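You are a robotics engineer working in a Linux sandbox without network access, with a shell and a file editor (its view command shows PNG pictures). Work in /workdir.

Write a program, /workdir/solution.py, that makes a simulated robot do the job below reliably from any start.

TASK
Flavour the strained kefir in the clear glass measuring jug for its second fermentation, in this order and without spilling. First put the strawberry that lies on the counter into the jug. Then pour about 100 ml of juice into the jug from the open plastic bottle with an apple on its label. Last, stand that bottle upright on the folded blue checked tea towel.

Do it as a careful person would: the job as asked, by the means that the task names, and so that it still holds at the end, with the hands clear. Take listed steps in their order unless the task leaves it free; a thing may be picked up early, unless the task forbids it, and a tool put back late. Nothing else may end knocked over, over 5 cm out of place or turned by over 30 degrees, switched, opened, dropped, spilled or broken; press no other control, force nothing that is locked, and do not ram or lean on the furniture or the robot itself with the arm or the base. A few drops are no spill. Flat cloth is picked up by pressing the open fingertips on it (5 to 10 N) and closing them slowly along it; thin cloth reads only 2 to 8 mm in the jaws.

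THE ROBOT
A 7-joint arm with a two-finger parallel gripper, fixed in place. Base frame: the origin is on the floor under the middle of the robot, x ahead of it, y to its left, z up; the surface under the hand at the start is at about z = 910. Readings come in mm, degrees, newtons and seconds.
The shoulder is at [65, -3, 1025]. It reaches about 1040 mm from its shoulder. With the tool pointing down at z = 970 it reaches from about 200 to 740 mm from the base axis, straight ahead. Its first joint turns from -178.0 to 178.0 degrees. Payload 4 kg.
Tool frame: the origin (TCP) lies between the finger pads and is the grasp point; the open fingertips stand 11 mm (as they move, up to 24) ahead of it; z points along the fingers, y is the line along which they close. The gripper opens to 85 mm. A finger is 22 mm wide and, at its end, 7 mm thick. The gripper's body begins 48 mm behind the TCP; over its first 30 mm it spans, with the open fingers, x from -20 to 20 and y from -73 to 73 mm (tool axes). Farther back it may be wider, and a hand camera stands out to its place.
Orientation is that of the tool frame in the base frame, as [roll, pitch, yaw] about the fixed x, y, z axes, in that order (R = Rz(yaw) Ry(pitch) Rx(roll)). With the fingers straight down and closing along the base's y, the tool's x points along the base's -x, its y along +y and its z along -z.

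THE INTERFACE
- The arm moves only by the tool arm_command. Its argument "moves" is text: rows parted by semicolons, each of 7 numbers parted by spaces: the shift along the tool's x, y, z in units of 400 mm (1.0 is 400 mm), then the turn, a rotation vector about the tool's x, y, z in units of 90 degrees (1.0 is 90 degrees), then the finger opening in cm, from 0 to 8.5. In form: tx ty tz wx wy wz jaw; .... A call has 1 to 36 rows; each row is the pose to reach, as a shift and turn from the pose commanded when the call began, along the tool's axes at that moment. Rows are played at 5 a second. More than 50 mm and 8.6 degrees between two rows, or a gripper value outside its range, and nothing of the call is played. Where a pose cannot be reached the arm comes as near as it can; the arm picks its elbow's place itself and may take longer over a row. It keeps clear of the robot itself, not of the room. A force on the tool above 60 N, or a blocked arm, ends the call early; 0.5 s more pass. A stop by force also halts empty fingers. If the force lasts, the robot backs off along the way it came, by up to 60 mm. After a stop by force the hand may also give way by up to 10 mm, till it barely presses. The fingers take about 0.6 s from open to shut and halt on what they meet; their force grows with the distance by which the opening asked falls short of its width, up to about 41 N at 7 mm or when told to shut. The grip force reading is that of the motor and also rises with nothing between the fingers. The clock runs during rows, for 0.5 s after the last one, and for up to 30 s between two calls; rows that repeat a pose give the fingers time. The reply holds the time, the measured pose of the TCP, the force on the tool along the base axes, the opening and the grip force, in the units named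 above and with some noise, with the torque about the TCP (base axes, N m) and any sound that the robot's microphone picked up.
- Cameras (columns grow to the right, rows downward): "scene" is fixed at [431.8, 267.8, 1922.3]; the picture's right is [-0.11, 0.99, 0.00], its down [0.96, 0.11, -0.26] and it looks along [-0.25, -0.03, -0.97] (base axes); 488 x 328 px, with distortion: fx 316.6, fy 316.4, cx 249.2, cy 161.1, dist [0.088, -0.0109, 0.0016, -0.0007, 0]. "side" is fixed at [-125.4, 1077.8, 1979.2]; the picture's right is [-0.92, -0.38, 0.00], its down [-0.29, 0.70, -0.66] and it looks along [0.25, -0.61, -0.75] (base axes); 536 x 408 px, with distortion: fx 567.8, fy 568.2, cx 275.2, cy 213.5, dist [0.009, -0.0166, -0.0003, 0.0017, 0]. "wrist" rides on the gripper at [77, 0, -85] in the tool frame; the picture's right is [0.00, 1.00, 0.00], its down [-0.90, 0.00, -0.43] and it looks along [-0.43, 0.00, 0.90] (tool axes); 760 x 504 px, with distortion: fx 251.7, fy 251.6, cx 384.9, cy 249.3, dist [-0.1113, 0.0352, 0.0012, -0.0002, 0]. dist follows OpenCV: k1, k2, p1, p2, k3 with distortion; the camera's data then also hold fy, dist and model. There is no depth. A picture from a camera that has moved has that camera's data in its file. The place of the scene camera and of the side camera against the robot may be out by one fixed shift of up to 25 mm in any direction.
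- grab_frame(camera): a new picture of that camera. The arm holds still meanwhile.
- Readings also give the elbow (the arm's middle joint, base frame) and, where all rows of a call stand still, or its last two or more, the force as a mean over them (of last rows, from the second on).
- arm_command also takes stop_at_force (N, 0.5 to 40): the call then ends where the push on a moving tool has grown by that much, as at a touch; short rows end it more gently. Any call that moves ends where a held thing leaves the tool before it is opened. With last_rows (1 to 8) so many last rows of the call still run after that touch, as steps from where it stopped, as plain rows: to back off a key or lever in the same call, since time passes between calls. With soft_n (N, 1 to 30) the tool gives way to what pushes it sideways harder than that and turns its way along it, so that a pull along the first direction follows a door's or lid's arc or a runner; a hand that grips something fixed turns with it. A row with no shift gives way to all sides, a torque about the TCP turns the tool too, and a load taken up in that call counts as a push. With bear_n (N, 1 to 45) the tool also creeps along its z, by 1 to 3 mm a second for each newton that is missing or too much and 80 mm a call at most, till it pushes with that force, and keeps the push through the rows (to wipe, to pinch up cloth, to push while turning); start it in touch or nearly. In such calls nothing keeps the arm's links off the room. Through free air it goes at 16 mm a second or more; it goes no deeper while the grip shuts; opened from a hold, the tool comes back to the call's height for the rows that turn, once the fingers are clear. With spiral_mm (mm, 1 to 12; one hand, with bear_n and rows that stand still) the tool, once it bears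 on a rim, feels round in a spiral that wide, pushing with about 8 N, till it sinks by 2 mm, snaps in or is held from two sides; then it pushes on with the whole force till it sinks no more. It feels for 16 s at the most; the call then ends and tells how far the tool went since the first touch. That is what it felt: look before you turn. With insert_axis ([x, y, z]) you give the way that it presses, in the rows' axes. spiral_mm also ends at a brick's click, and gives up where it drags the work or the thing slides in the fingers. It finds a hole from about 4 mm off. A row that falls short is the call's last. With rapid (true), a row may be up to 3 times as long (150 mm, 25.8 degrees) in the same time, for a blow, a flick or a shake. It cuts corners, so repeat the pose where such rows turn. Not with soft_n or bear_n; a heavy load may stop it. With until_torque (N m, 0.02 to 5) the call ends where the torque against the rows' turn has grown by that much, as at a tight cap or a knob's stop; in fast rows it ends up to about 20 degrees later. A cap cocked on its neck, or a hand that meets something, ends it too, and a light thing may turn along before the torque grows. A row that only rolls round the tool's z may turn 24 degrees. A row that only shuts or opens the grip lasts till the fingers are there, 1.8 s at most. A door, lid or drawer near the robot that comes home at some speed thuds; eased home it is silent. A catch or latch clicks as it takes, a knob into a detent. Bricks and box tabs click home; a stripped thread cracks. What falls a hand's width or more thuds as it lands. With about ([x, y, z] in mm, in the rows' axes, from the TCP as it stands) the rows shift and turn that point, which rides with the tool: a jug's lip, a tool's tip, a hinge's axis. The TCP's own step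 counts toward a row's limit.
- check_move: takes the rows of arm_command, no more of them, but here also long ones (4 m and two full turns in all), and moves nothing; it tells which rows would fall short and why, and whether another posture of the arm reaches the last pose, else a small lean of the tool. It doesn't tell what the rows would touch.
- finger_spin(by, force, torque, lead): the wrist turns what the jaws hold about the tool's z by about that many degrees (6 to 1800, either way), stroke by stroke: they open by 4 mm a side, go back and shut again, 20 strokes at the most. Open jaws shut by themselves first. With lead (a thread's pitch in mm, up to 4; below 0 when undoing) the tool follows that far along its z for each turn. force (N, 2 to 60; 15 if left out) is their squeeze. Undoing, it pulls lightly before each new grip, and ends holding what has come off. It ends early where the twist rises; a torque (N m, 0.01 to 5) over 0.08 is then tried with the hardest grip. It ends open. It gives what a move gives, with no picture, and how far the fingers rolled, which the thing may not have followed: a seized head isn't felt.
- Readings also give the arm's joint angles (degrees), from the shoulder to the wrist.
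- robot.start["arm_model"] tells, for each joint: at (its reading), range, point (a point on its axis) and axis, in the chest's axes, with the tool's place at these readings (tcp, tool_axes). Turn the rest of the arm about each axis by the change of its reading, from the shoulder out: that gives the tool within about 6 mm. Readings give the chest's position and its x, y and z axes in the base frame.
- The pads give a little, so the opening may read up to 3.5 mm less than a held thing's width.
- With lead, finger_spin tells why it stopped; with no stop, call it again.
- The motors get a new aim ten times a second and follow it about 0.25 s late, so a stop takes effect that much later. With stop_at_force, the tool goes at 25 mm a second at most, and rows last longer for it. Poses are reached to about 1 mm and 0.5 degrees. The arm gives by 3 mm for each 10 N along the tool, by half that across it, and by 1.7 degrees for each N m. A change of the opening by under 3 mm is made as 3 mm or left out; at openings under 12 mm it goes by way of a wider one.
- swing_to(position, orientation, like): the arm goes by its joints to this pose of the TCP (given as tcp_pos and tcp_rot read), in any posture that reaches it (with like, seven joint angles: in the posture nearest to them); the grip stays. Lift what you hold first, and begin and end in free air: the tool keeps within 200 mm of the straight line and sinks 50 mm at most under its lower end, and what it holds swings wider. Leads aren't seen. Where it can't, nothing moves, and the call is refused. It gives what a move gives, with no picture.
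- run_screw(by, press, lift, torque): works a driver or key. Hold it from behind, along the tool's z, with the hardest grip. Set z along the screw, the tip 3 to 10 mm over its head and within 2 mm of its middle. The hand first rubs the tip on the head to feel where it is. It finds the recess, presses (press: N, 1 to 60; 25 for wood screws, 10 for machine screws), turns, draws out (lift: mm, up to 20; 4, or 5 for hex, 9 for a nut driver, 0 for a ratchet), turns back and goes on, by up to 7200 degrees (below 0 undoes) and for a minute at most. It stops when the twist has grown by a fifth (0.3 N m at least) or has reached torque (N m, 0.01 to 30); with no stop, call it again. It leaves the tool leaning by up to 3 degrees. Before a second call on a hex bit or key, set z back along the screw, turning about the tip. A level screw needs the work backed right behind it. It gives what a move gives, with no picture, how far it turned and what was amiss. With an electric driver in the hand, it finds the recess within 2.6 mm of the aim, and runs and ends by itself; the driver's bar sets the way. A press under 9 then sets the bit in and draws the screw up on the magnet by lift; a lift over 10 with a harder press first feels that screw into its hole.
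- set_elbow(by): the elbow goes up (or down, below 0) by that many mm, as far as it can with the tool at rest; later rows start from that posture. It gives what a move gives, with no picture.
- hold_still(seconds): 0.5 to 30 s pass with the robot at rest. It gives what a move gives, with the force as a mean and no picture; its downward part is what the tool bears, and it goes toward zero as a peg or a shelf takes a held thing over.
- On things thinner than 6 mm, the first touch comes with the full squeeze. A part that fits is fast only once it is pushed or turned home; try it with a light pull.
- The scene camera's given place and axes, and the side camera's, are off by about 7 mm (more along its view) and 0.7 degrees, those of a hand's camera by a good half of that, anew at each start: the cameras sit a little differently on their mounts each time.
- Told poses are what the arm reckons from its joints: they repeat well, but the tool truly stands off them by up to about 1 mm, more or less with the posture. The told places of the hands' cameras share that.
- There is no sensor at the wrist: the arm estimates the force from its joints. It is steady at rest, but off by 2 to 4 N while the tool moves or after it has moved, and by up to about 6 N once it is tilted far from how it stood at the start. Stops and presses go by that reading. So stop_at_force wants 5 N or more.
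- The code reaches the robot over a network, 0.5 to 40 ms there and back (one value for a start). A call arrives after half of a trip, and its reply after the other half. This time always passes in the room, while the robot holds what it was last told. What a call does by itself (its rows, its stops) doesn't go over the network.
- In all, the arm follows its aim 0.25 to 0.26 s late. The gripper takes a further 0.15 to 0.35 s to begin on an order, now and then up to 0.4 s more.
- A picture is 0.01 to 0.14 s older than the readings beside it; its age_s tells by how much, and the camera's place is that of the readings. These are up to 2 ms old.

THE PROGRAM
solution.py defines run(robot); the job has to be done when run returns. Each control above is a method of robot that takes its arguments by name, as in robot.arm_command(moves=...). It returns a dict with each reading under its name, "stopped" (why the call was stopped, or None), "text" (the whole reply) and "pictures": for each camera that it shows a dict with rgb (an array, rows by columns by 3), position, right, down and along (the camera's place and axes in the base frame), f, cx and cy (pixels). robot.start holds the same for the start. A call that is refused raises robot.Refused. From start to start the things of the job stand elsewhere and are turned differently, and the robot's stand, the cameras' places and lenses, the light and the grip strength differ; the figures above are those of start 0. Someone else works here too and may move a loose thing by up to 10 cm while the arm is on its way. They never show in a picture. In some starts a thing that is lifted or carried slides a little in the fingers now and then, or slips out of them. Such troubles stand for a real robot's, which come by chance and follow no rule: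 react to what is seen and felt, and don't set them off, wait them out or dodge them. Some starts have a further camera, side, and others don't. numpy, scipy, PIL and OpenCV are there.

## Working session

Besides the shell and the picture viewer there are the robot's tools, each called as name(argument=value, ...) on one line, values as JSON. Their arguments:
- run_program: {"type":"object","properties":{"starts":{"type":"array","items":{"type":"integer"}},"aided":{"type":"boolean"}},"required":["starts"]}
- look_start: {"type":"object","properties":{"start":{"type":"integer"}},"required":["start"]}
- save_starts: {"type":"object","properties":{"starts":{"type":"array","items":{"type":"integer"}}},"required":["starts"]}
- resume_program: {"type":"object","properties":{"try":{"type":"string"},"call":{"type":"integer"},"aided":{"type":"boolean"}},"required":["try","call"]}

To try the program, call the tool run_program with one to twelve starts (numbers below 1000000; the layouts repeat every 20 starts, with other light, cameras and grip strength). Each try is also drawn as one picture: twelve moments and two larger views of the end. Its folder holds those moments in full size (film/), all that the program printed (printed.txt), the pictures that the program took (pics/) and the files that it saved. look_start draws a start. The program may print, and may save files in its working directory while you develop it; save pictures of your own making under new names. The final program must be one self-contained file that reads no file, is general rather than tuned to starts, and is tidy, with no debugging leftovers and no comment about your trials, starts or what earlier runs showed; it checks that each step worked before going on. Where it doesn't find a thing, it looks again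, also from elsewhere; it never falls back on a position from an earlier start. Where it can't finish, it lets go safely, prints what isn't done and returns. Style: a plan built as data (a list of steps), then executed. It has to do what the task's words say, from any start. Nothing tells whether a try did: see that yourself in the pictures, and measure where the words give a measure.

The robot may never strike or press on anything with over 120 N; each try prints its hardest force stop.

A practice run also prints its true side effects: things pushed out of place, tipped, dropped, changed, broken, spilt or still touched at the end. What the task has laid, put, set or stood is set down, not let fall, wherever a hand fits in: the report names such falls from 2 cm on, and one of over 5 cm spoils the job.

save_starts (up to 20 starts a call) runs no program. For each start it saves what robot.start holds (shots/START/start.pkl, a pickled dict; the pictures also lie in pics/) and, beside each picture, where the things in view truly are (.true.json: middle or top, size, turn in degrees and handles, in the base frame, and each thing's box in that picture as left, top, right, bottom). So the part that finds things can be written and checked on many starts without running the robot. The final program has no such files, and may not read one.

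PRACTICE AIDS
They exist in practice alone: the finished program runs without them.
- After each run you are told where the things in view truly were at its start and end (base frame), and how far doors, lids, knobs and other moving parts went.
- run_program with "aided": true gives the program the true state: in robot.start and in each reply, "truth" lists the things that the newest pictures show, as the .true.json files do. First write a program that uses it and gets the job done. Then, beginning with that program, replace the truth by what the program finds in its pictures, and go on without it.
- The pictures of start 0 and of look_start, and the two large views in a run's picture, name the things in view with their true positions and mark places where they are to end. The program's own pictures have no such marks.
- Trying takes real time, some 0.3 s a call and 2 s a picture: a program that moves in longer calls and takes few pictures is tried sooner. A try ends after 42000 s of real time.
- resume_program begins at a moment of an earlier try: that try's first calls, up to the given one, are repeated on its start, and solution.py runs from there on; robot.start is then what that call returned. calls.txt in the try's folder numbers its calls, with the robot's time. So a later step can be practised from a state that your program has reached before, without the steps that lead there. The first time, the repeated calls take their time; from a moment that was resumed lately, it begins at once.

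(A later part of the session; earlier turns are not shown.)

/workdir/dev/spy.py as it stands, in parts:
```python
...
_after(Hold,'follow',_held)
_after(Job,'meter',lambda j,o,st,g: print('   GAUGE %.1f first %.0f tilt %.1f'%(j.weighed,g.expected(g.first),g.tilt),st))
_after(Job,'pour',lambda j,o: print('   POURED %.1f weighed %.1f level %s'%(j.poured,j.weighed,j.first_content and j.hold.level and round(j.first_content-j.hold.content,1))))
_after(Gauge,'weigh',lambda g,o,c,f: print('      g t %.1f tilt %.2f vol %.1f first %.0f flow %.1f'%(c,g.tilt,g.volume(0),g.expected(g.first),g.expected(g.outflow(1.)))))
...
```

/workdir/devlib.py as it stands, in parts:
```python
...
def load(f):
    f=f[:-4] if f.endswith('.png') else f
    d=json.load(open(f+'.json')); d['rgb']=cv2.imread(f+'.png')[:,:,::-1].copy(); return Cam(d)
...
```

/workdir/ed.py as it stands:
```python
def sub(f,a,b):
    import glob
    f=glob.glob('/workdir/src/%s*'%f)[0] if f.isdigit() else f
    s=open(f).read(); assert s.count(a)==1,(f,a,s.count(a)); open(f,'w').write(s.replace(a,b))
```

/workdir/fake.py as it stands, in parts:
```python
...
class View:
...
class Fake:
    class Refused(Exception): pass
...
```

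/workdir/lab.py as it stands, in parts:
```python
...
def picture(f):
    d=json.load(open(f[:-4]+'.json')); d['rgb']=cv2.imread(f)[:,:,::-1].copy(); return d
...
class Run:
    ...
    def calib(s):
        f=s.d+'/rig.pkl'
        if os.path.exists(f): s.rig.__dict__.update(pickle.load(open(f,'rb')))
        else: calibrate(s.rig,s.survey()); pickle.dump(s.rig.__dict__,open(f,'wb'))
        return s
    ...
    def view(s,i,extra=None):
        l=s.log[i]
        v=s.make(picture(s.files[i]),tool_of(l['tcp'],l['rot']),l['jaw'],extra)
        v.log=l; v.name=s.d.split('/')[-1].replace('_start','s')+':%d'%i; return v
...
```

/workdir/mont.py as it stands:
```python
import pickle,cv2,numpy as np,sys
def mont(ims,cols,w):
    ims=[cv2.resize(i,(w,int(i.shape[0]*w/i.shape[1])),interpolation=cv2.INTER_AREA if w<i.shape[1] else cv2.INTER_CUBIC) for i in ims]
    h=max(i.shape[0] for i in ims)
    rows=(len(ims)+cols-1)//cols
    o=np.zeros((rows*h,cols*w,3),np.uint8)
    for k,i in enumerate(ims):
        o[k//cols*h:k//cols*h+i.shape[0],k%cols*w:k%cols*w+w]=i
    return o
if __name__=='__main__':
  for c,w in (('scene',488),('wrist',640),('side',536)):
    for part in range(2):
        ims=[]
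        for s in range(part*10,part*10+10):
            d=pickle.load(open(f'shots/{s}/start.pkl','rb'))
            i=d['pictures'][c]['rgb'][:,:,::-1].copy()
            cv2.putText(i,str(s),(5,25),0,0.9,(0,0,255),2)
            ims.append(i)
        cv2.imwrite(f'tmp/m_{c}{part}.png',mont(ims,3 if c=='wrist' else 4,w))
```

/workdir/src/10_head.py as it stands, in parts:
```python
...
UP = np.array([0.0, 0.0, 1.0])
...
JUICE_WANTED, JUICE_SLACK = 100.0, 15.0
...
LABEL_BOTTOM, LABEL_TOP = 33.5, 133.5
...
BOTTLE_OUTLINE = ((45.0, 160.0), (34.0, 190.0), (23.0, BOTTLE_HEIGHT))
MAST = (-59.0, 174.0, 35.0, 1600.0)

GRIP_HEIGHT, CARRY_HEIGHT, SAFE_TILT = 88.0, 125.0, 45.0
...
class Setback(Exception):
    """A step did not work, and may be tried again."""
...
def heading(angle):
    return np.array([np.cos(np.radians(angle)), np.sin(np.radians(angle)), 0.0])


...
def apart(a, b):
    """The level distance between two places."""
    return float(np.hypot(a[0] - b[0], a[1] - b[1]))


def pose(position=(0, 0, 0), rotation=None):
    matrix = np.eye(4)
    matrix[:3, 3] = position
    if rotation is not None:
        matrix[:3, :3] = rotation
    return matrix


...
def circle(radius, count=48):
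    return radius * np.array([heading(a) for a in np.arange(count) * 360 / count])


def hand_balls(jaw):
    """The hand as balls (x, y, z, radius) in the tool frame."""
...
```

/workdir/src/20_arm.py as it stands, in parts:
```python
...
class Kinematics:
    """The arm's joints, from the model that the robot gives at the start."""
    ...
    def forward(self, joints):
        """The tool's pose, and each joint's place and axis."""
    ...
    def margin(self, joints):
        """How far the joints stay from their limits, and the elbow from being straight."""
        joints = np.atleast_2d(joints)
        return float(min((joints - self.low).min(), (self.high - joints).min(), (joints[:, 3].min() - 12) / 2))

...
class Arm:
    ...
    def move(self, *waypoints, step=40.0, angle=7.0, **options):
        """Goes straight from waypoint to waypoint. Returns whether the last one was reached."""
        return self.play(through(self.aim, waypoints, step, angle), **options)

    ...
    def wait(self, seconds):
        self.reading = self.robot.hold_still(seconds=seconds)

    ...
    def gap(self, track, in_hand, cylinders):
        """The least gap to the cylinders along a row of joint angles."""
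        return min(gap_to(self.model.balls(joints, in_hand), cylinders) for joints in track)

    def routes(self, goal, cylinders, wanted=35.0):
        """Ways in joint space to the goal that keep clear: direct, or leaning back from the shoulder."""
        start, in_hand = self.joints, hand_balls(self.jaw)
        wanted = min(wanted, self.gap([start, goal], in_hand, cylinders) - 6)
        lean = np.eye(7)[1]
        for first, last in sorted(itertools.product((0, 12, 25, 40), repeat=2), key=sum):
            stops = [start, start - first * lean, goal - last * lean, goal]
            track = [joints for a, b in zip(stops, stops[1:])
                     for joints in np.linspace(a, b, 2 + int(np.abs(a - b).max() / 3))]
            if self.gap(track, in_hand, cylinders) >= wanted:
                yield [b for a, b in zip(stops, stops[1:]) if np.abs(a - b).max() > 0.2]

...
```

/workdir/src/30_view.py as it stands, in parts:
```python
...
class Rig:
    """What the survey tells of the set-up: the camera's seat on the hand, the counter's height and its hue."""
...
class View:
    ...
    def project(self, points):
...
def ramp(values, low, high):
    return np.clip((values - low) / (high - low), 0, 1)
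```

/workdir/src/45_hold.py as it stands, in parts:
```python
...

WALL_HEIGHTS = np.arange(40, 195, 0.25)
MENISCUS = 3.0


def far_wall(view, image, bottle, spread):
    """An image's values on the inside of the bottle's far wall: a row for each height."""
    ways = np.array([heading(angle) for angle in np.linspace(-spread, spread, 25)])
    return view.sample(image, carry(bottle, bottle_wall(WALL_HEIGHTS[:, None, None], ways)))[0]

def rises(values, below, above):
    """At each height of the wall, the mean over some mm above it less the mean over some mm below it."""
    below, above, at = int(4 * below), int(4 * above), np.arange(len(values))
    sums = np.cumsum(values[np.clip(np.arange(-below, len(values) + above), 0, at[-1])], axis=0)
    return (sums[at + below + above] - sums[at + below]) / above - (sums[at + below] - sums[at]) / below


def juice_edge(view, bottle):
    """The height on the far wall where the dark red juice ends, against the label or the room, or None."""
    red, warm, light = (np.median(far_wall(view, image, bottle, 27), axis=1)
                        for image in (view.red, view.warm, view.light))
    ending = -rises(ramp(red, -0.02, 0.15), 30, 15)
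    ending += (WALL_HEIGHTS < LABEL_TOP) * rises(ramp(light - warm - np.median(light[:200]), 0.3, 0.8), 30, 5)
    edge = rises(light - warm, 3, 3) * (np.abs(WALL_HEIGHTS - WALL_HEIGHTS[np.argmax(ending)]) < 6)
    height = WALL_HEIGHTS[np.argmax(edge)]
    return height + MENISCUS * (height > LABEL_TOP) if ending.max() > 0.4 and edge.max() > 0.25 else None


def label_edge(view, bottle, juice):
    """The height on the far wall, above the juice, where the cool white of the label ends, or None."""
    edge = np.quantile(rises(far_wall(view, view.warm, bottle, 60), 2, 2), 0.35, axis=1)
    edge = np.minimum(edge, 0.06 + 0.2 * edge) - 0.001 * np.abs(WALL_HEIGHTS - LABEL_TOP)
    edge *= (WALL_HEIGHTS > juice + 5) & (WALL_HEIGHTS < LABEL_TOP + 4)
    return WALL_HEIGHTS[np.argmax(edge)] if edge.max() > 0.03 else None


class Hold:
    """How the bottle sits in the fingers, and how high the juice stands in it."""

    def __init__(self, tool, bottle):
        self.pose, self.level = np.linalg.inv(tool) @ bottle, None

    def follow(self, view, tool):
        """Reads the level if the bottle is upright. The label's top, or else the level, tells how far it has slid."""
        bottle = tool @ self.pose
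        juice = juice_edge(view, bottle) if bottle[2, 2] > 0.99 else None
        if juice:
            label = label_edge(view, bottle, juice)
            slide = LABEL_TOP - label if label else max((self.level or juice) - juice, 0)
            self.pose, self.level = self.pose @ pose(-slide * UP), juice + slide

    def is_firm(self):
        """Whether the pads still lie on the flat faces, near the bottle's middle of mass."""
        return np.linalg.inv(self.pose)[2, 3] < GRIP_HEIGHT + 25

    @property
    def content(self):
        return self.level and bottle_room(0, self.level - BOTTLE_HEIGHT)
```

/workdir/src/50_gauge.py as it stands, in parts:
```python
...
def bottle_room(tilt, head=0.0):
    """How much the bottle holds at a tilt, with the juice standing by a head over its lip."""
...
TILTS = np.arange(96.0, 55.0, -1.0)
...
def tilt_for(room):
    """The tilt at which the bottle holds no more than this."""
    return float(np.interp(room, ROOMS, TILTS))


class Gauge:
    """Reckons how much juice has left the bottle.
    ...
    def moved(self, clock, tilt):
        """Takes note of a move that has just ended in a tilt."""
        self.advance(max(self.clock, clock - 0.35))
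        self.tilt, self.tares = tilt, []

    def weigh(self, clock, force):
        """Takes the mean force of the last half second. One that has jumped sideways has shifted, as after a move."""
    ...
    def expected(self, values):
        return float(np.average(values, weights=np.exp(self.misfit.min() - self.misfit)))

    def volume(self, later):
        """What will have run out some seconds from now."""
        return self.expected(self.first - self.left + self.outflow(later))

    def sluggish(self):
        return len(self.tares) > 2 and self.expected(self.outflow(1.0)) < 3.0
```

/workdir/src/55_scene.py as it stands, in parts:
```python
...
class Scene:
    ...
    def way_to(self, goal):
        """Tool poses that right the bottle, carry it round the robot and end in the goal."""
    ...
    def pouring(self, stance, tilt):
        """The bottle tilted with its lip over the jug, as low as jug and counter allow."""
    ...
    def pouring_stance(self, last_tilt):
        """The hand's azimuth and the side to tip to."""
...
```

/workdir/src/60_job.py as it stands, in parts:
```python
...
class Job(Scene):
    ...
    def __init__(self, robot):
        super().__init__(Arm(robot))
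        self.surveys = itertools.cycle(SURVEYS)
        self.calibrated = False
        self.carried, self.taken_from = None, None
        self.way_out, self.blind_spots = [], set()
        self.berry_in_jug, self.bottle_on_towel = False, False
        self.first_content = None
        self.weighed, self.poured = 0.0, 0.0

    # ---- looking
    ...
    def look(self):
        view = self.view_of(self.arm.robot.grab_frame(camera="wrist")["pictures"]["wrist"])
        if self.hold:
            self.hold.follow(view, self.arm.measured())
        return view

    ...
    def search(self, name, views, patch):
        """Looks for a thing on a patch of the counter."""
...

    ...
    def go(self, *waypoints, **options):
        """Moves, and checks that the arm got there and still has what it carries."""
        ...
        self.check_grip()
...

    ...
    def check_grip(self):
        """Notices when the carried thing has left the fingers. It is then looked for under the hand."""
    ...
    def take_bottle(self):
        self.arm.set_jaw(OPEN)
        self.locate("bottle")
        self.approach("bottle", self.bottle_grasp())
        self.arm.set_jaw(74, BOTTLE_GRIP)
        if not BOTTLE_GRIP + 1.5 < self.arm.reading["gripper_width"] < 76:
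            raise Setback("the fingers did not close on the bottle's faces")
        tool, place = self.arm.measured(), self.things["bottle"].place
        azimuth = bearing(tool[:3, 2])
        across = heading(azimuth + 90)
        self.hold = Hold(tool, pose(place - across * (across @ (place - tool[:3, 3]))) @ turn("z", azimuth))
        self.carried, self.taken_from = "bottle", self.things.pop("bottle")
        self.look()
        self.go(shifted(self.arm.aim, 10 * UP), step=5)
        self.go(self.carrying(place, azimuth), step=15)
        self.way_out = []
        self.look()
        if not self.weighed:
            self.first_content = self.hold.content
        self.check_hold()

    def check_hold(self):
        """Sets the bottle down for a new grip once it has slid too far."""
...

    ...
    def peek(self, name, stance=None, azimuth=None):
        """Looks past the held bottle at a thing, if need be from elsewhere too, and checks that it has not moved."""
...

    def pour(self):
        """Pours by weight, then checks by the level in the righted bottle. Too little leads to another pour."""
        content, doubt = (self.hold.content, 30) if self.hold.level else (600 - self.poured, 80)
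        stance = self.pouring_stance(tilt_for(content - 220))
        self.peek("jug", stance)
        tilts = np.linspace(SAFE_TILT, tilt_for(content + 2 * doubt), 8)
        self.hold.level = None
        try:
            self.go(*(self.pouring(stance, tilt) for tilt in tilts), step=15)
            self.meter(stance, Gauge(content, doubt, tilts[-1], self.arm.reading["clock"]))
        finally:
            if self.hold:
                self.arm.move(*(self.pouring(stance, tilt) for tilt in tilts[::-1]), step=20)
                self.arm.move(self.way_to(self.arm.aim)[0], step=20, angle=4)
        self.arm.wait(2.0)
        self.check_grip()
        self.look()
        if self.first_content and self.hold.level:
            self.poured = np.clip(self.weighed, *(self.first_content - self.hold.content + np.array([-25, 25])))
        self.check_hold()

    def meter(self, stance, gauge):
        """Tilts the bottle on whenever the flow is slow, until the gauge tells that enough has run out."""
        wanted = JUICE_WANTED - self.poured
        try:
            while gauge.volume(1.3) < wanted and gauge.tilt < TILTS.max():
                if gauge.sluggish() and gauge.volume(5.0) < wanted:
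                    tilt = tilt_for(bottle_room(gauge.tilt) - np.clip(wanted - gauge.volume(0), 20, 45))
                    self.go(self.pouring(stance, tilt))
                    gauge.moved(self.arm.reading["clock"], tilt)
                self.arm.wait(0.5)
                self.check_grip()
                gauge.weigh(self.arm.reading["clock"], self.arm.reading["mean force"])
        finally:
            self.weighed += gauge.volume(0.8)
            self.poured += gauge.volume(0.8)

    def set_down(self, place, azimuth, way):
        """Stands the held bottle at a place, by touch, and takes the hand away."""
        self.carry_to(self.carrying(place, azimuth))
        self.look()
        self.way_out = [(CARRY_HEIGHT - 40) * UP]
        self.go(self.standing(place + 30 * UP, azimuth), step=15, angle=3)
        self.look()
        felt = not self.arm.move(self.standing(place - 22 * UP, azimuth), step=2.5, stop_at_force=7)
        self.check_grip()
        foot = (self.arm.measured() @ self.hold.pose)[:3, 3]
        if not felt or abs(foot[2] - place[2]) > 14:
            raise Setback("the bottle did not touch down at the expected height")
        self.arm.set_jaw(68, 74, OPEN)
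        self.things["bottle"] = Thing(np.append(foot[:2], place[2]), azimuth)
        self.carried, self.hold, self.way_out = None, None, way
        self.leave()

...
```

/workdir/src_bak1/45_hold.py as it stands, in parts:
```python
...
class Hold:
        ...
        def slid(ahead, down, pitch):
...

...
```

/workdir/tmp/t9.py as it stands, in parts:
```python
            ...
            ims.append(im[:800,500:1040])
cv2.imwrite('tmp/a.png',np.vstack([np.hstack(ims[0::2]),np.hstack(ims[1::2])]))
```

```bash
cd /workdir && cat fake.py | head -120; python3 - <<'E'
import pickle
s=pickle.load(open('shots/16/start.pkl','rb')); print(s['arm_model']); print(s['text'][:1500])
E
```

```text
"""kinematic stand-in for the robot, to try the planner offline"""
import pickle,json,sys,time,io,contextlib,glob
for _f in sorted(glob.glob('/workdir/src/*.py')): exec(compile(open(_f).read(),_f,'exec'))
np.set_printoptions(precision=0,suppress=True,linewidth=200)
NAMES={'strawberry':'strawberry','jug':'glass measuring jug','bottle':'apple juice bottle','towel':'folded tea towel'}
W={}
class View:
    def __init__(s,*a): pass
    def without(s,b): return s
def calibrate(*a): pass
def truth(n): return W[n]
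FINDERS={n:(lambda views,patch,n=n: truth(n)) for n in FINDERS}
def find_jug(v,p,r): return truth('jug')
def track_bottle(v,near,s): return truth('bottle')
class Hold:
    def __init__(s,tool,bottle): s.pose=np.linalg.inv(tool)@bottle; s.n=0; s.level=None
    def follow(s,*a): s.level=W['level']-W['fake'].ml/4.6
    def is_firm(s): return True
    @property
    def content(s): return s.level and bottle_room(0,s.level-BOTTLE_HEIGHT)
class Fake:
    class Refused(Exception): pass
    def __init__(s,k,jitter=None):
        s.start=pickle.load(open(f'/workdir/shots/{k}/start.pkl','rb')); s.m=Kinematics(s.start); s.q=np.array(s.start['joint angles']); s.t=0; s.jaw=85; s.margin=99
        T={t['name']:t for t in json.load(open(f'/workdir/shots/{k}/pics/000_scene.true.json'))['things']}
        for n in NAMES:
            t=T[NAMES[n]]; p=np.array(t['centre'],float); p[2]=910
            if n=='jug': p-=16*heading(t['yaw'])
            W[n]=Thing(p,t['yaw'])
        W['level']=110+k*2; s.ml=0; W['fake']=s; s.c0=bottle_room(0,W['level']-BOTTLE_HEIGHT)+(k%3-1)*25
        if jitter: jitter(W)
    def rep(s,text='',stopped=None):
        T=s.m.forward(s.q)[0]; s.margin=min(s.margin,s.m.margin(s.q)); job=W['job']
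        if job.carried=='strawberry': W['strawberry']=Thing(T[:3,3]*(1,1,0)+910*UP,0)
        if job.hold: B=T@job.hold.pose; W['bottle']=Thing(B[:3,3],bearing(B[:3,0]))
        w=68 if s.jaw==60 else max(s.jaw,32)
        return {'stopped':stopped,'text':text,'clock':s.t,'tcp_pos':T[:3,3],'tcp_rot':Rotation.from_matrix(T[:3,:3]).as_euler('xyz',degrees=True),'joint angles':s.q,'grip_force':5*(w>s.jaw),'gripper_width':w,'mean force':[0,0,s.ml/98],'pictures':s.start['pictures']}
    def grab_frame(s,camera): return s.rep()
    def hold_still(s,seconds):
        s.flow(seconds+.05)
        return s.rep()
    def flow(s,dt):
        s.t+=dt; job=W['job']
        if job.hold:
            tilt=np.degrees(np.arccos((s.m.forward(s.q)[0]@job.hold.pose)[2,2].clip(-1,1)))
            if tilt>60: E=max(0,s.c0-s.ml-bottle_room(tilt)); s.ml+=E-E/(1+.0025*E*dt)
    def swing_to(s,position,orientation,like): s.t+=abs(s.q-like).max()/18+.5; s.q=np.array(like); return s.rep()
    def arm_command(s,moves,**kw):
        T=s.m.forward(s.q)[0]; job=W['job']
        for r in moves.split(';'):
            v=np.array(r.split(),float); s.jaw=round(v[6]*10,2); s.flow(.2)
            G=T@pose(v[:3]*400,Rotation.from_rotvec(v[3:6]*90,degrees=True).as_matrix())
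            q=s.m.follow([G],s.q)
            if q is None: print('SHORT'); return s.rep('out of reach')
            s.q=q[0]; s.margin=min(s.margin,s.m.margin(s.q))
            if 'stop_at_force' in kw and job.hold and (G@job.hold.pose)[2,3]<927: return s.rep(stopped='force')
        s.flow(.5); return s.rep()
_i=Job.__init__
def _init(s,r): _i(s,r); W['job']=s
Job.__init__=_init
_ch=cheapest; OUT=[]
def cheapest(o,p):
    c=_ch(o,p); OUT.append('%s %.0f(%d)'%(p.split()[-1][:5],c[1].cost,sum(x is not None for x in o.values()))); return c
def trial(k,jitter=None):
    f=Fake(k,jitter); OUT.clear(); t=time.time(); b=io.StringIO()
    with contextlib.redirect_stdout(b): run(f)
    print(k,'t=%.0f cpu=%.1f m=%.0f ml=%.0f'%(f.t,time.time()-t,f.margin,f.ml),*OUT[:12],b.getvalue().replace('\n','|').replace('the strawberry and about ','').split(' ml of')[0][:200],flush=True)
if __name__=='__main__':
    for k in (map(int,sys.argv[1:]) if len(sys.argv)>1 else range(20)): trial(k)
{'at': [71.43, 6.42, 3.1, 68.08, -0.39, 105.5, 111.52], 'range': [[-175.0, 175.0], [-126.0, 126.0], [-175.0, 175.0], [2.0, 145.0], [-175.0, 175.0], [-117.0, 117.0], [-175.0, 175.0]], 'point': [[60.0, 0.0, -128.4], [65.1, -1.7, 0.0], [78.6, 18.6, 209.1], [80.2, 43.2, 418.1], [148.1, 232.4, 473.8], [185.4, 327.4, 502.1], [185.2, 327.5, 334.6]], 'axis': [[0.0, 0.0, 1.0], [-0.948, 0.3184, 0.0], [-0.0356, -0.1061, -0.9937], [-0.9294, 0.3689, -0.0061], [-0.354, -0.8962, -0.2674], [-0.9301, 0.3672, 0.0005], [0.0004, -0.0003, 1.0]], 'slides': [False, False, False, False, False, False, False], 'tcp': [185.1, 327.6, 192.6], 'tool_axes': [[-1.0, 0.0005, 0.0004], [0.0005, 1.0, 0.0003], [-0.0004, 0.0003, -1.0]]}
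clock: 0.0
tcp_pos: [185.2, 327.7, 1217.3]
tcp_rot: [180.0, 0.0, 180.0]
wrist_force: [0.0, 0.0, 0.0]
moment: [0.0, 0.0, 0.0]
gripper_width: 85.1
grip_force: 0.1
joint angles: [71.4, 6.4, 3.1, 68.1, -0.4, 105.5, 111.5]
elbow: [80.0, 43.0, 1442.8]
chest position: [0.1, -0.0, 1024.9]
chest axes: [[1.0, 0.0, 0.0], [0.0, 1.0, 0.0], [0.0, 0.0, 1.0]]
```

```bash
cd /workdir && grep -A6 "REFUSED.*take_bottle" runs/021_start16/printed.txt | cut -c1-170; python3 - <<'E'
import re,glob,numpy as np,pickle,sys
sys.path.insert(0,'.')
from lab import *
m=Kinematics(pickle.load(open('shots/16/start.pkl','rb')))
res=[]
for f in glob.glob('runs/02*/printed.txt'):
    L=open(f).read().split('\n')
    for i,l in enumerate(L):
        q=re.search(r' q \[([^]]*)\]',l)
        if q:
            q=np.array(q.group(1).split(','),float); T,P,_=m.forward(q)
            d=min(apart(p,MAST) for p in np.linspace(P[3],P[5],9))
            res.append((round(apart(P[3],MAST)),round(d),l.split()[1],f[5:16],q.astype(int).tolist(),'after refusal' if L[i-1].startswith('REF') else ''))
for r in sorted([r for r in res if r[2]=='swing'])[:14]: print(r)
for r in sorted([r for r in res if r[2]!='swing' and '36' not in r[3]])[:8]: print(r)
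print(sorted([r for r in res if r[2]=='swing'],key=lambda r:-r[4][3])[:6])
E
ls runs/027_start36/pics | head -5; cat runs/027_start36/pics/000_scene.json | head -c 400
```

```text
REFUSED swing_to ['travel', 'approach', 'take_bottle'] it found no way there; nothing moved
43 arm_c travel/approach/take_bottle t 70.8 [409.6, -102.4, 1043.9] F [-2.0, -0.7, 0.5] w 85.1 0.1 q [-30, -10, 1, 126, -27, 38, 64]
44 swing travel/approach/take_bottle t 73.5 [446.5, -193.1, 1105.6] F [-2.4, -0.4, 0.7] w 85.1 0.1 q [-24, -13, 1, 129, 10, 12, 23]
45 swing travel/approach/take_bottle t 76.2 [511.6, -106.0, 1198.6] F [-1.9, -1.4, -0.9] w 85.1 0.1 q [-19, -15, 1, 132, 46, -13, -17]
46 swing travel/approach/take_bottle t 78.9 [469.5, 94.1, 1188.5] F [-3.8, -0.8, -0.1] w 85.1 0.1 q [-13, -18, 1, 135, 84, -39, -58]
47 swing travel/approach/take_bottle t 80.2 [494.7, 86.9, 1108.3] F [-2.7, -0.3, -0.2] w 85.1 0.1 q [-13, -6, 2, 135, 84, -40, -58]
48 arm_c approach/take_bottle/_run_code t 80.9 [494.7, 87.1, 1108.4] F [-2.58, -0.71, -0.32] w 85.1 0.0 q [-13, -6, 2, 135, 84, -39, -59]
(144, 144, 'swing', '021_start16', [-24, -13, 1, 129, 10, 12, 23], '')
(144, 144, 'swing', '021_start16', [-19, -15, 1, 132, 46, -13, -17], '')
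(145, 145, 'swing', '023_start11', [-63, -9, 5, 127, 91, -47, -58], '')
(149, 149, 'swing', '026_start28', [-14, -17, -2, 120, 65, 58, -101], '')
(149, 149, 'swing', '026_start28', [-14, -17, -2, 120, 66, 58, -102], '')
(149, 149, 'swing', '026_start28', [-14, -17, -1, 120, 65, 58, -101], '')
(149, 149, 'swing', '026_start28', [-14, -17, -1, 120, 66, 58, -102], '')
(150, 150, 'swing', '021_start16', [-13, -18, 1, 135, 84, -39, -58], '')
(151, 151, 'swing', '023_start6/', [-17, -14, 1, 99, 0, 68, 0], '')
(152, 152, 'swing', '026_start28', [-13, -17, -1, 120, 65, 58, -102], '')
(152, 152, 'swing', '026_start28', [-13, -17, -1, 120, 65, 58, -102], '')
(153, 153, 'swing', '023_start11', [-64, -8, 6, 125, 50, -20, -17], '')
(154, 154, 'swing', '026_start28', [-12, -17, 0, 120, 65, 58, -102], '')
(159, 159, 'swing', '027_start20', [-11, -15, 0, 99, 0, 69, 0], '')
(152, 152, 'arm_c', '021_start16', [-30, -10, 1, 126, -27, 38, 64], 'after refusal')
(152, 152, 'arm_c', '026_start14', [100, 48, -3, 59, -109, -95, 24], '')
(160, 160, 'hold_', '023_start4/', [80, 28, 11, 89, -109, -53, 75], '')
(164, 164, 'arm_c', '023_start4/', [79, 28, 11, 89, -109, -53, 75], '')
(170, 167, 'arm_c', '026_start14', [73, 17, -5, 114, -88, -60, 6], '')
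(171, 171, 'arm_c', '021_start16', [-39, -6, 1, 73, 0, 86, 0], '')
(171, 171, 'arm_c', '023_start6/', [-39, -6, 1, 73, 0, 86, 0], '')
(171, 171, 'arm_c', '026_start15', [-39, -6, 1, 73, 0, 86, 0], '')
[(150, 150, 'swing', '021_start16', [-13, -18, 1, 135, 84, -39, -58], ''), (185, 185, 'swing', '021_start16', [-13, -6, 2, 135, 84, -40, -58], ''), (144, 144, 'swing', '021_start16', [-19, -15, 1, 132, 46, -13, -17], ''), (225, 206, 'swing', '026_start13', [16, -22, 1, 132, 1, 13, 0], ''), (220, 202, 'swing', '026_start13', [14, -22, 0, 132, 0, 13, 0], ''), (251, 212, 'swing', '026_start13', [27, -22, 0, 132, -4, 13, 4], '')]
000_scene.json
000_scene.png
000_side.json
000_side.png
000_wrist.json
{"position": [561.2, 69.6, 1867.1], "right": [0.399, 0.917, 0.0], "down": [0.8638, -0.3758, -0.3355], "along": [-0.3077, 0.1339, -0.942], "f": 319.3, "cx": 249.2, "cy": 161.1, "fy": 319.0, "dist": [0.088, -0.0109, 0.0016, -0.0007, 0], "model": "radial", "age_s": 0.078}
```

View /workdir/runs/027_start36/film.png

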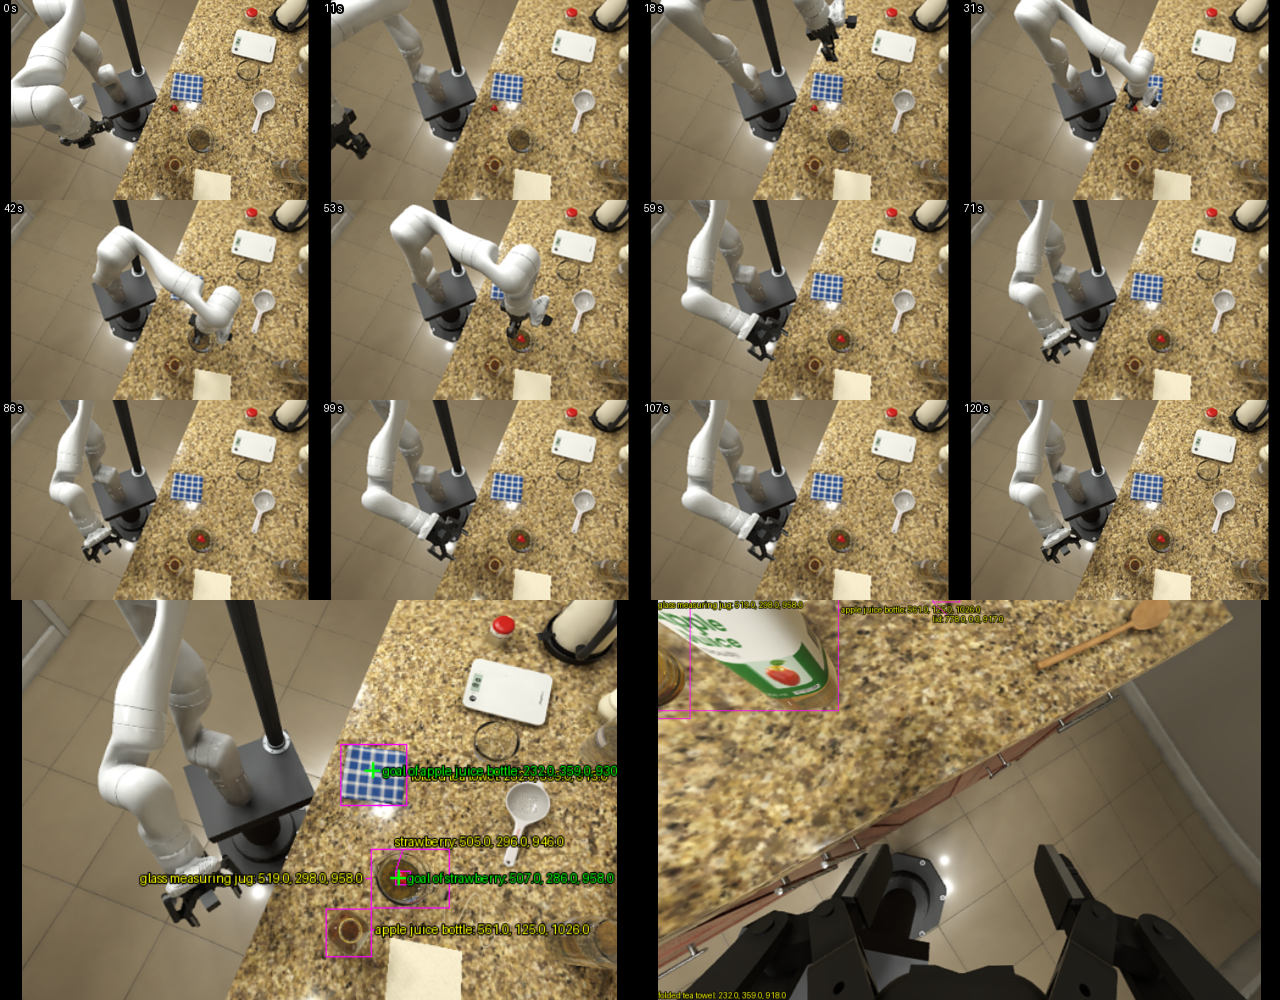

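```bash
cd /workdir && cat > tmp/m1.py <<'E'
import sys; sys.path.insert(0,'/workdir')
from lab import *
ims=[]
for d in ['027_start36','027_start13','027_start21','027_start47','027_start58','027_start65','026_start10','026_start15','023_start4']:
    f=glob.glob(f'runs/{d}/pics/000_side.png') or glob.glob(f'runs/{d}/pics/000_scene.png')
    p=picture(f[0]); v=View(p,Rig(),np.zeros((0,4))); im=p['rgb'][:,:,::-1].copy()
    P=v.project(np.array([[-59,174,z] for z in np.linspace(870,1800,12)],float))
    for u in P: cv2.circle(im,tuple(np.round(u).astype(int).tolist()),2,(0,255,0),-1)
    cv2.putText(im,d,(3,18),0,.6,(0,255,255),2); ims.append(cv2.resize(im,(536,400)))
cv2.imwrite('tmp/a.png',mont(ims,3,536))
E
python3 tmp/m1.py
```

```text
(no output)
```

View /workdir/tmp/a.png

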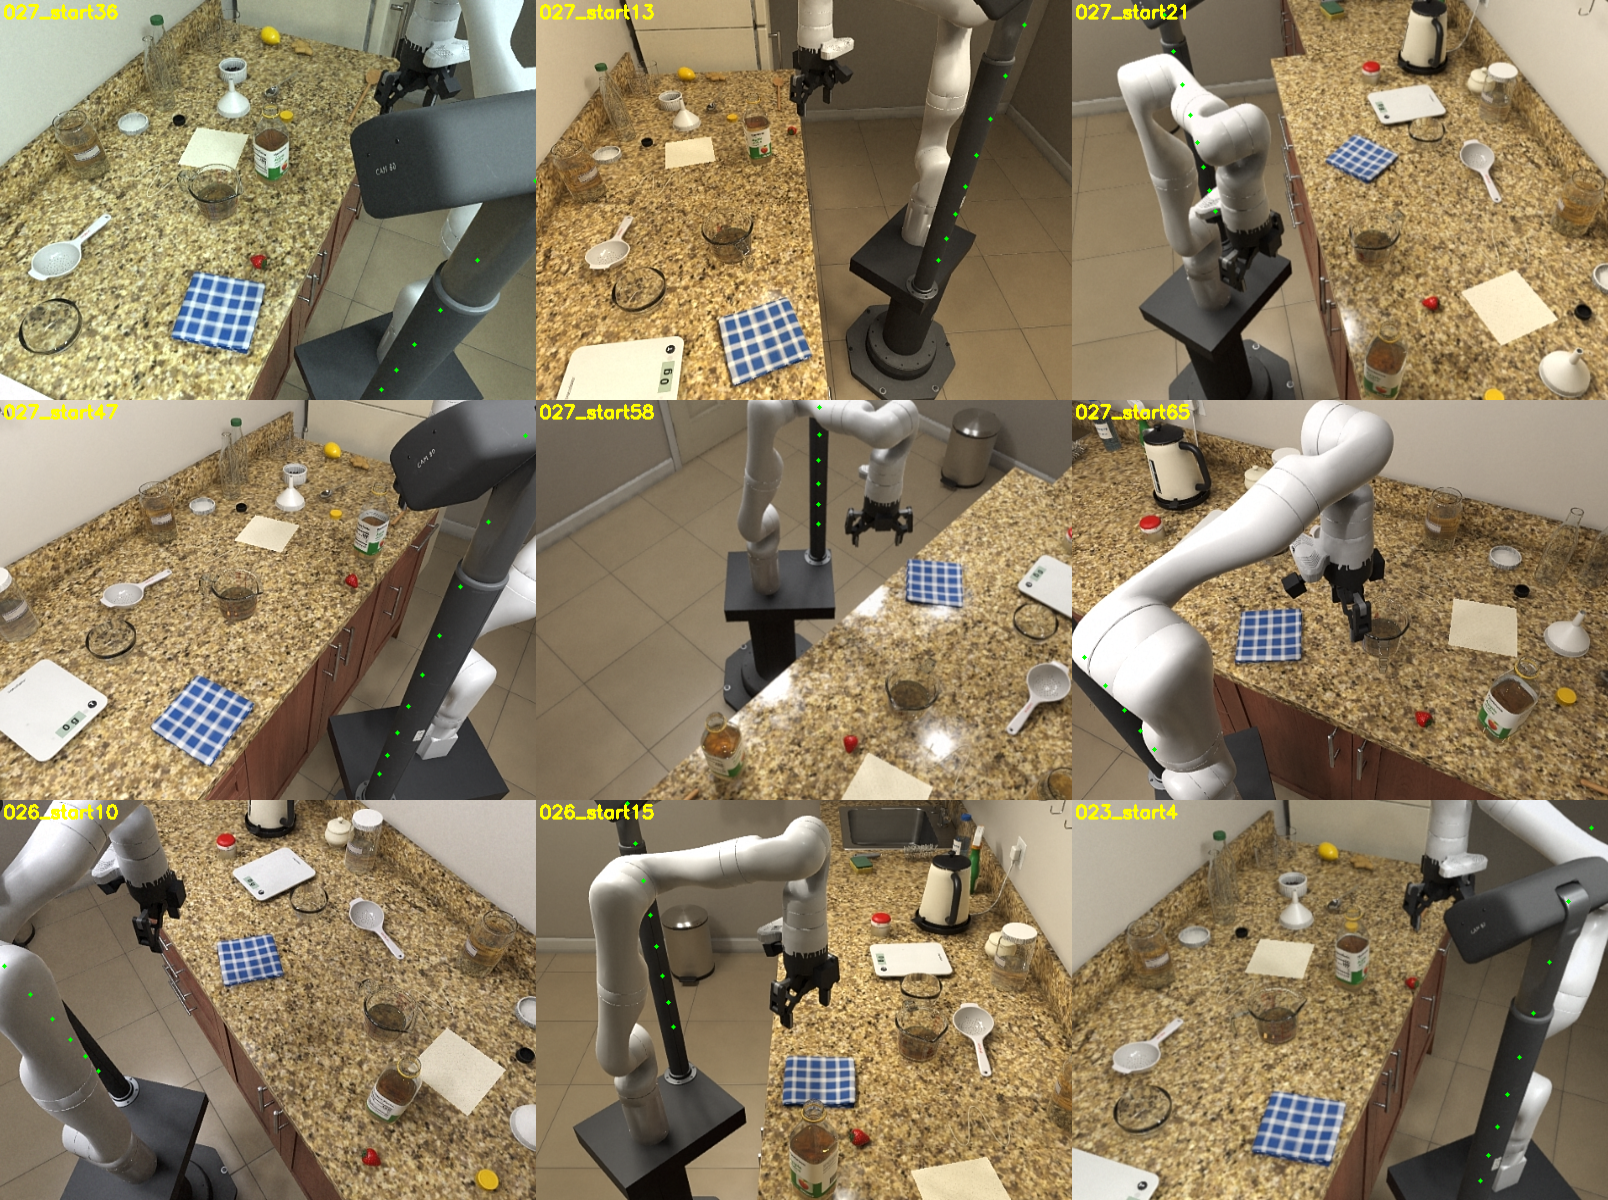

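```bash
cd /workdir && python3 - <<'E'
from ed import sub
sub('10','''MAST = (-59.0, 174.0, 35.0, 1600.0)''','''MAST = (-59.0, 174.0, 68.0, 1600.0)  # x, y, radius and top, with the clearance that the robot keeps''')
sub('20','''        """Ways in joint space to the goal that keep clear: direct, or leaning back from the shoulder."""
        start, in_hand = self.joints, hand_balls(self.jaw)
        wanted = min(wanted, self.gap([start, goal], in_hand, cylinders) - 6)
        lean = np.eye(7)[1]
        for first, last in sorted(itertools.product((0, 12, 25, 40), repeat=2), key=sum):
            stops = [start, start - first * lean, goal - last * lean, goal]
            track = [joints for a, b in zip(stops, stops[1:])
                     for joints in np.linspace(a, b, 2 + int(np.abs(a - b).max() / 3))]
            if self.gap(track, in_hand, cylinders) >= wanted:
''','''        """Ways in joint space to the goal that keep clear: direct, or with the hand lifted by shoulder or elbow."""
        start, in_hand = self.joints, hand_balls(self.jaw)
        wanted = min(wanted, self.gap([start, goal], in_hand, cylinders) - 6)
        lifts = np.zeros((7, 7))
        lifts[1:4, 1], lifts[4:, 3] = (12, 25, 40), (15, 30, 50)
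        for first, last in sorted(itertools.product(lifts, repeat=2), key=np.sum):
            stops = [start, start - first, goal - last, goal]
            track = (joints for a, b in zip(stops, stops[1:])
                     for joints in np.linspace(a, b, 2 + int(np.abs(a - b).max() / 3)))
            if self.model.margin(stops[1:3]) > 0 and all(self.gap([q], in_hand, cylinders) >= wanted for q in track):
''')
sub('45','''WALL_HEIGHTS = np.arange(40, 195, 0.25)
MENISCUS = 3.0


def far_wall(view, image, bottle, spread):
    """An image's values on the inside of the bottle's far wall: a row for each height."""
    ways = np.array([heading(angle) for angle in np.linspace(-spread, spread, 25)])
''','''WALL_HEIGHTS = np.arange(40, 195, 0.25)


def on_wall(view, image, bottle, spread, side=0.0):
    """An image's values on the bottle's far wall, or on that of another side: a row for each height."""
    ways = np.array([heading(side + angle) for angle in np.linspace(-spread, spread, 25)])
''')
s=open('src/45_hold.py').read()
a=s.index('def juice_edge'); b=s.index('    def is_firm')
s=s[:a]+'''def juice_edge(view, bottle):
    """The height on the far wall where the dark red juice ends against the inside of the label, or None."""
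    red, warm, light = (np.median(on_wall(view, image, bottle, 27), axis=1)
                        for image in (view.red, view.warm, view.light))
    ending = -rises(ramp(red, -0.02, 0.15), 30, 15)
    ending += (WALL_HEIGHTS < LABEL_TOP) * rises(ramp(light - warm - np.median(light[:200]), 0.3, 0.8), 30, 5)
    edge = rises(light - warm, 3, 3) * (np.abs(WALL_HEIGHTS - WALL_HEIGHTS[np.argmax(ending)]) < 6)
    return WALL_HEIGHTS[np.argmax(edge)] if ending.max() > 0.4 and edge.max() > 0.25 else None


def far_label_edge(view, bottle, juice):
    """The height on the far wall, above the juice, where the cool white of the label ends, or None."""
    edge = np.quantile(rises(on_wall(view, view.warm, bottle, 60), 2, 2), 0.35, axis=1)
    edge = np.minimum(edge, 0.06 + 0.2 * edge) - 0.001 * np.abs(WALL_HEIGHTS - LABEL_TOP)
    edge *= (WALL_HEIGHTS > juice + 5) & (WALL_HEIGHTS < LABEL_TOP + 4)
    return WALL_HEIGHTS[np.argmax(edge)] if edge.max() > 0.03 else None


def near_label_edge(view, bottle):
    """The height on the near wall where the label ends, or None. It is less exact, but shows in a full bottle too."""
    edge = np.median(rises(on_wall(view, view.warm, bottle, 40, side=180), 3, 3), axis=1)
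    edge *= (WALL_HEIGHTS > GRIP_HEIGHT) & (WALL_HEIGHTS < LABEL_TOP + 7)
    return WALL_HEIGHTS[np.argmax(edge)] if edge.max() > 0.13 else None


class Hold:
    """How the bottle sits in the fingers, and how high the juice stands in it where that is under the label's top."""

    def __init__(self, tool, bottle):
        self.pose, self.level = np.linalg.inv(tool) @ bottle, None

    def follow(self, view, tool):
        """If the bottle is upright, reads the level and tells by the label's top how far the bottle has slid."""
        bottle = tool @ self.pose
        if bottle[2, 2] < 0.99:
            return
        juice, near = juice_edge(view, bottle), near_label_edge(view, bottle)
        far = juice and far_label_edge(view, bottle, juice)
        if far and near and abs(far - near) > 7:
            far = None
        slide = LABEL_TOP - (far or near or LABEL_TOP)
        self.pose, self.level = self.pose @ pose(-slide * UP), far and juice + slide

'''+s[b:]
open('src/45_hold.py','w').write(s)

sub('60','''        self.first_content = None
        self.weighed, self.poured = 0.0, 0.0
''','''        self.poured = 0.0
''')
sub('60','''        if not self.weighed:
            self.first_content = self.hold.content
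''','')
s=open('src/60_job.py').read()
a=s.index('    def pour(self)'); b=s.index('    def set_down')
s=s[:a]+'''    def pour(self):
        """Pours by weight, then checks by the level in the righted bottle. Too little leads to another pour."""
        before, earlier = self.hold.content, self.poured
        content, doubt = (before, 30) if before else (640 - earlier, 50)
        stance = self.pouring_stance(tilt_for(content - 220))
        self.peek("jug", stance)
        tilts = np.linspace(SAFE_TILT, tilt_for(content + 2 * doubt), 8)
        self.hold.level = None
        try:
            self.go(*(self.pouring(stance, tilt) for tilt in tilts), step=15)
            left = self.meter(stance, Gauge(content, doubt, tilts[-1], self.arm.reading["clock"]))
        finally:
            if self.hold:
                self.arm.move(*(self.pouring(stance, tilt) for tilt in tilts[::-1]), step=20)
                self.arm.move(self.way_to(self.arm.aim)[0], step=20, angle=4)
        self.arm.wait(2.0)
        self.check_grip()
        self.look()
        after = self.hold.content
        if before and after and before - after < self.poured - earlier - 50 and after < left - 25:
            self.poured = earlier + max(before - after, 0)
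            raise Setback("the level shows that too little has run out")
        self.check_hold()

    def meter(self, stance, gauge):
        """Tilts the bottle on whenever the flow is slow, until enough has run out. Returns what should be left."""
        wanted = JUICE_WANTED - self.poured
        try:
            while gauge.volume(1.3) < wanted and gauge.tilt < TILTS.max():
                if gauge.sluggish() and gauge.volume(5.0) < wanted:
                    tilt = tilt_for(bottle_room(gauge.tilt) - np.clip(wanted - gauge.volume(0), 20, 45))
                    self.go(self.pouring(stance, tilt))
                    gauge.moved(self.arm.reading["clock"], tilt)
                self.arm.wait(0.5)
                self.check_grip()
                gauge.weigh(self.arm.reading["clock"], self.arm.reading["mean force"])
        finally:
            self.poured += gauge.volume(0.8)
        return gauge.expected(gauge.left)

'''+s[b:]
open('src/60_job.py','w').write(s)
sub('dev/spy.py',"%(j.weighed,g.expected(g.first),g.tilt)","%(j.poured,g.expected(g.first),g.tilt)")
sub('dev/spy.py',"print('   POURED %.1f weighed %.1f level %s'%(j.poured,j.weighed,j.first_content and j.hold.level and round(j.first_content-j.hold.content,1)))","print('   poured %.1f'%j.poured,'left',j.hold.content and round(j.hold.content))")
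sub('fake.py',"    def swing_to(s,position,orientation,like): s.t+=","""    def check_move(s,moves): return {'text':''}
    def swing_to(s,position,orientation,like):
        for q in np.linspace(s.q,like,8)[1:]:
            P=s.m.forward(q)[1]
            if min(apart(p,MAST) for p in np.linspace(P[3],P[5],9))<150: OUT.append('REF'); raise s.Refused('no')
        s.t+=""")
sub('fake.py',"*OUT[:12]","'REF%d'%OUT.count('REF'),*[o for o in OUT if o!='REF'][:12]")
E
cat > tmp/h3.py <<'E'
import sys; sys.path.insert(0,'/workdir')
from lab import *
data=pickle.load(open('tmp/hold.pkl','rb')); R={}
for d in data:
    r=R.setdefault(d['run'],Run(d['run']).calib()); v=r.view(d['i'])
    h=Hold(v.tool,d['B']); h.follow(v,v.tool); s=(np.linalg.inv(d['B'])@v.tool@h.pose)[2,3]
    if abs(s-d['err'][2])>2.5 or not h.level or abs(h.level-d['level'])>4: print('%-10s slide %5.1f err %5.1f lev %3.0f'%(d['name'],d['err'][2],s-d['err'][2],d['level'] or 0),h.level and round(h.level-d['level'],1))
E
python3 tmp/h3.py; python3 fake.py
```

```text
021s16:14  slide  -0.6 err   4.3 lev 153 None
021s16:15  slide  -0.5 err   1.0 lev 153 None
021s16:17  slide   1.4 err   1.4 lev 130 -5.8
021s16:20  slide  -0.5 err   1.3 lev 128 -4.1
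021s2:14   slide   0.6 err  -1.8 lev 136 None
021s2:15   slide   0.0 err  -0.0 lev 136 -8.4
021s2:17   slide   0.1 err  -1.8 lev 115 -4.6
021s2:19   slide   0.7 err  -0.2 lev 117 -7.5
021s2:20   slide   0.5 err  -0.5 lev 117 -7.7
022s2:8    slide   0.6 err  -1.3 lev 137 None
022s2:9    slide   0.7 err   0.8 lev 137 -8.8
022s2:10   slide  -1.1 err  -1.4 lev 115 -5.8
022s2:11   slide   1.5 err  -1.5 lev 117 -7.6
022s2:12   slide   1.4 err  -1.4 lev 117 -7.6
023s11:14  slide  -0.6 err   3.8 lev 149 None
023s11:15  slide -15.5 err   0.3 lev 149 None
023s12:14  slide   0.4 err   1.6 lev 141 None
023s12:15  slide   0.7 err   1.0 lev 141 None
023s5:14   slide   0.6 err   1.9 lev 143 None
023s5:15   slide   0.4 err   0.8 lev 143 None
026s10:14  slide   0.4 err  -0.4 lev 113 5.0
026s10:20  slide  -0.3 err  -2.2 lev  91 None
026s12:14  slide   0.4 err   1.6 lev 140 None
026s12:15  slide   0.2 err   2.0 lev 140 None
026s15:14  slide  -0.6 err   2.8 lev 136 None
026s15:15  slide  -0.7 err   3.2 lev 136 None
026s17:19  slide  -9.7 err  -4.5 lev  93 None
026s17:20  slide  -0.5 err  -7.5 lev  93 None
026s19:14  slide   0.4 err   0.9 lev 154 None
026s19:15  slide   0.1 err   0.7 lev 154 None
026s19:17  slide   0.1 err   0.4 lev 132 None
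026s19:19  slide   0.4 err   0.4 lev 132 -11.1
026s19:20  slide  -0.8 err   0.5 lev 132 -4.6
026s29:19  slide  -0.6 err   0.6 lev 109 None
027s13:14  slide   0.5 err  -1.0 lev 144 None
027s13:15  slide -10.5 err  -2.5 lev 144 None
027s13:19  slide  -3.2 err  -1.1 lev 123 -16.2
027s13:21  slide   0.4 err  -0.1 lev 124 -16.8
027s13:22  slide   0.6 err  -0.6 lev 124 -17.0
027s21:22  slide   0.4 err  -1.4 lev 125 None
027s28:14  slide   0.5 err   0.5 lev 142 None
027s28:15  slide  -0.6 err   1.6 lev 142 None
0 t=21 cpu=2.9 m=18 ml=0 REF0 straw 2(35) straw 2(35) straw 2(35) straw 2(35) straw 2(35) straw 2(35) straw 2(35) straw 2(35) Trying to pick up the strawberry: no free way for the arm.|Trying to pick up the strawberry: no free way for the arm.|Trying to pick up the strawberry: no free way for the arm.|Trying to pick up the s
1 t=134 cpu=3.3 m=16 ml=105 REF0 straw 10(36) straw 2(89) jug 1(99) bottl 11(28) bottl 22(14) pour 8(8) down 4(18) bottl 0(8) down 5(17) Done: 99
2 t=127 cpu=3.2 m=13 ml=109 REF0 straw 11(33) straw 1(174) jug 2(83) bottl 11(25) bottl 14(8) pour 6(16) down 8(16) bottl 0(4) down 9(8) Done: 100
3 t=125 cpu=3.0 m=14 ml=107 REF0 straw 2(29) straw 24(51) jug 1(99) bottl 3(27) bottl 4(18) pour 7(8) down 14(9) bottl 0(6) down 16(9) Done: 99
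4 t=131 cpu=3.2 m=10 ml=105 REF0 straw 2(39) straw 1(124) jug 1(74) bottl 10(27) bottl 21(12) pour 6(16) down 9(12) bottl 0(8) down 6(12) Done: 98
5 t=130 cpu=2.9 m=13 ml=109 REF0 straw 1(40) straw 3(137) jug 1(93) bottl 11(27) bottl 15(12) pour 7(14) down 29(11) bottl 9(3) down 12(11) Done: 100
6 t=23 cpu=3.0 m=12 ml=0 REF0 straw 2(37) straw 2(37) straw 2(37) straw 2(37) straw 2(37) straw 2(37) straw 2(37) straw 2(37) Trying to pick up the strawberry: no free way for the arm.|Trying to pick up the strawberry: no free way for the arm.|Trying to pick up the strawberry: no free way for the arm.|Trying to pick up the s
7 t=139 cpu=3.2 m=17 ml=107 REF0 straw 2(40) straw 1(142) jug 1(83) bottl 13(28) bottl 11(18) pour 7(17) down 5(14) bottl 0(6) down 5(14) Done: 100
8 t=126 cpu=2.7 m=14 ml=111 REF0 straw 47(20) straw 68(5) jug 1(94) bottl 11(24) bottl 6(16) pour 6(11) down 5(18) bottl 0(6) down 6(11) Done: 99
9 t=129 cpu=2.9 m=16 ml=106 REF0 straw 31(23) straw 75(5) jug 2(73) bottl 3(27) bottl 46(6) pour 6(17) down 4(11) bottl 0(9) down 5(17) Done: 99
10 t=128 cpu=3.3 m=12 ml=106 REF1 straw 2(36) straw 22(89) jug 17(23) bottl 5(26) bottl 4(17) pour 5(18) down 4(16) bottl 0(7) down 5(15) Done: 99
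11 t=63 cpu=11.7 m=18 ml=0 REF0 straw 31(25) straw 54(4) jug 1(88) bottl 13(24) bottl 20(12) bottl 8(24) bottl 20(12) bottl 8(24) bottl 20(12) bottl 8(24) bottl 20(12) bottl 8(24) Trying to pick up the bottle: no free way for the arm.|Trying to pick up the bottle: no free way for the arm.|Trying to pick up the bottle: no free way for the arm.|Trying to pick up the bottle: no fr
12 t=137 cpu=3.3 m=10 ml=107 REF0 straw 3(34) straw 1(144) jug 6(70) bottl 11(27) bottl 6(18) pour 5(16) down 4(13) bottl 0(8) down 5(13) Done: 99
13 t=131 cpu=3.3 m=17 ml=105 REF0 straw 1(34) straw 2(146) jug 4(69) bottl 12(27) bottl 6(18) pour 5(11) down 6(8) bottl 0(7) down 7(8) Done: 99
14 t=118 cpu=3.0 m=17 ml=110 REF0 straw 2(40) straw 5(111) jug 1(81) bottl 3(27) bottl 6(9) pour 6(16) down 11(8) bottl 3(6) down 5(8) Done: 99
15 t=142 cpu=3.5 m=10 ml=107 REF0 straw 11(32) straw 3(100) jug 17(23) bottl 13(25) bottl 35(8) pour 11(11) down 5(12) bottl 0(8) down 6(12) Done: 99
16 t=127 cpu=2.9 m=4 ml=107 REF0 straw 3(30) straw 2(118) jug 1(85) bottl 12(26) bottl 80(2) pour 7(15) down 5(12) bottl 0(7) down 6(12) Done: 100
17 t=124 cpu=3.0 m=5 ml=109 REF0 straw 2(41) straw 2(157) jug 1(92) bottl 3(27) bottl 5(18) pour 6(9) down 33(2) bottl 0(5) down 34(2) Done: 99
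18 t=125 cpu=3.6 m=9 ml=107 REF0 straw 2(30) straw 40(21) jug 14(28) bottl 3(27) bottl 6(18) pour 5(18) down 5(13) bottl 0(6) down 6(13) Done: 99
19 t=123 cpu=2.8 m=12 ml=108 REF0 straw 10(40) straw 34(34) jug 1(91) bottl 15(28) bottl 9(14) pour 6(10) down 9(12) bottl 0(6) down 11(12) Done: 100
```

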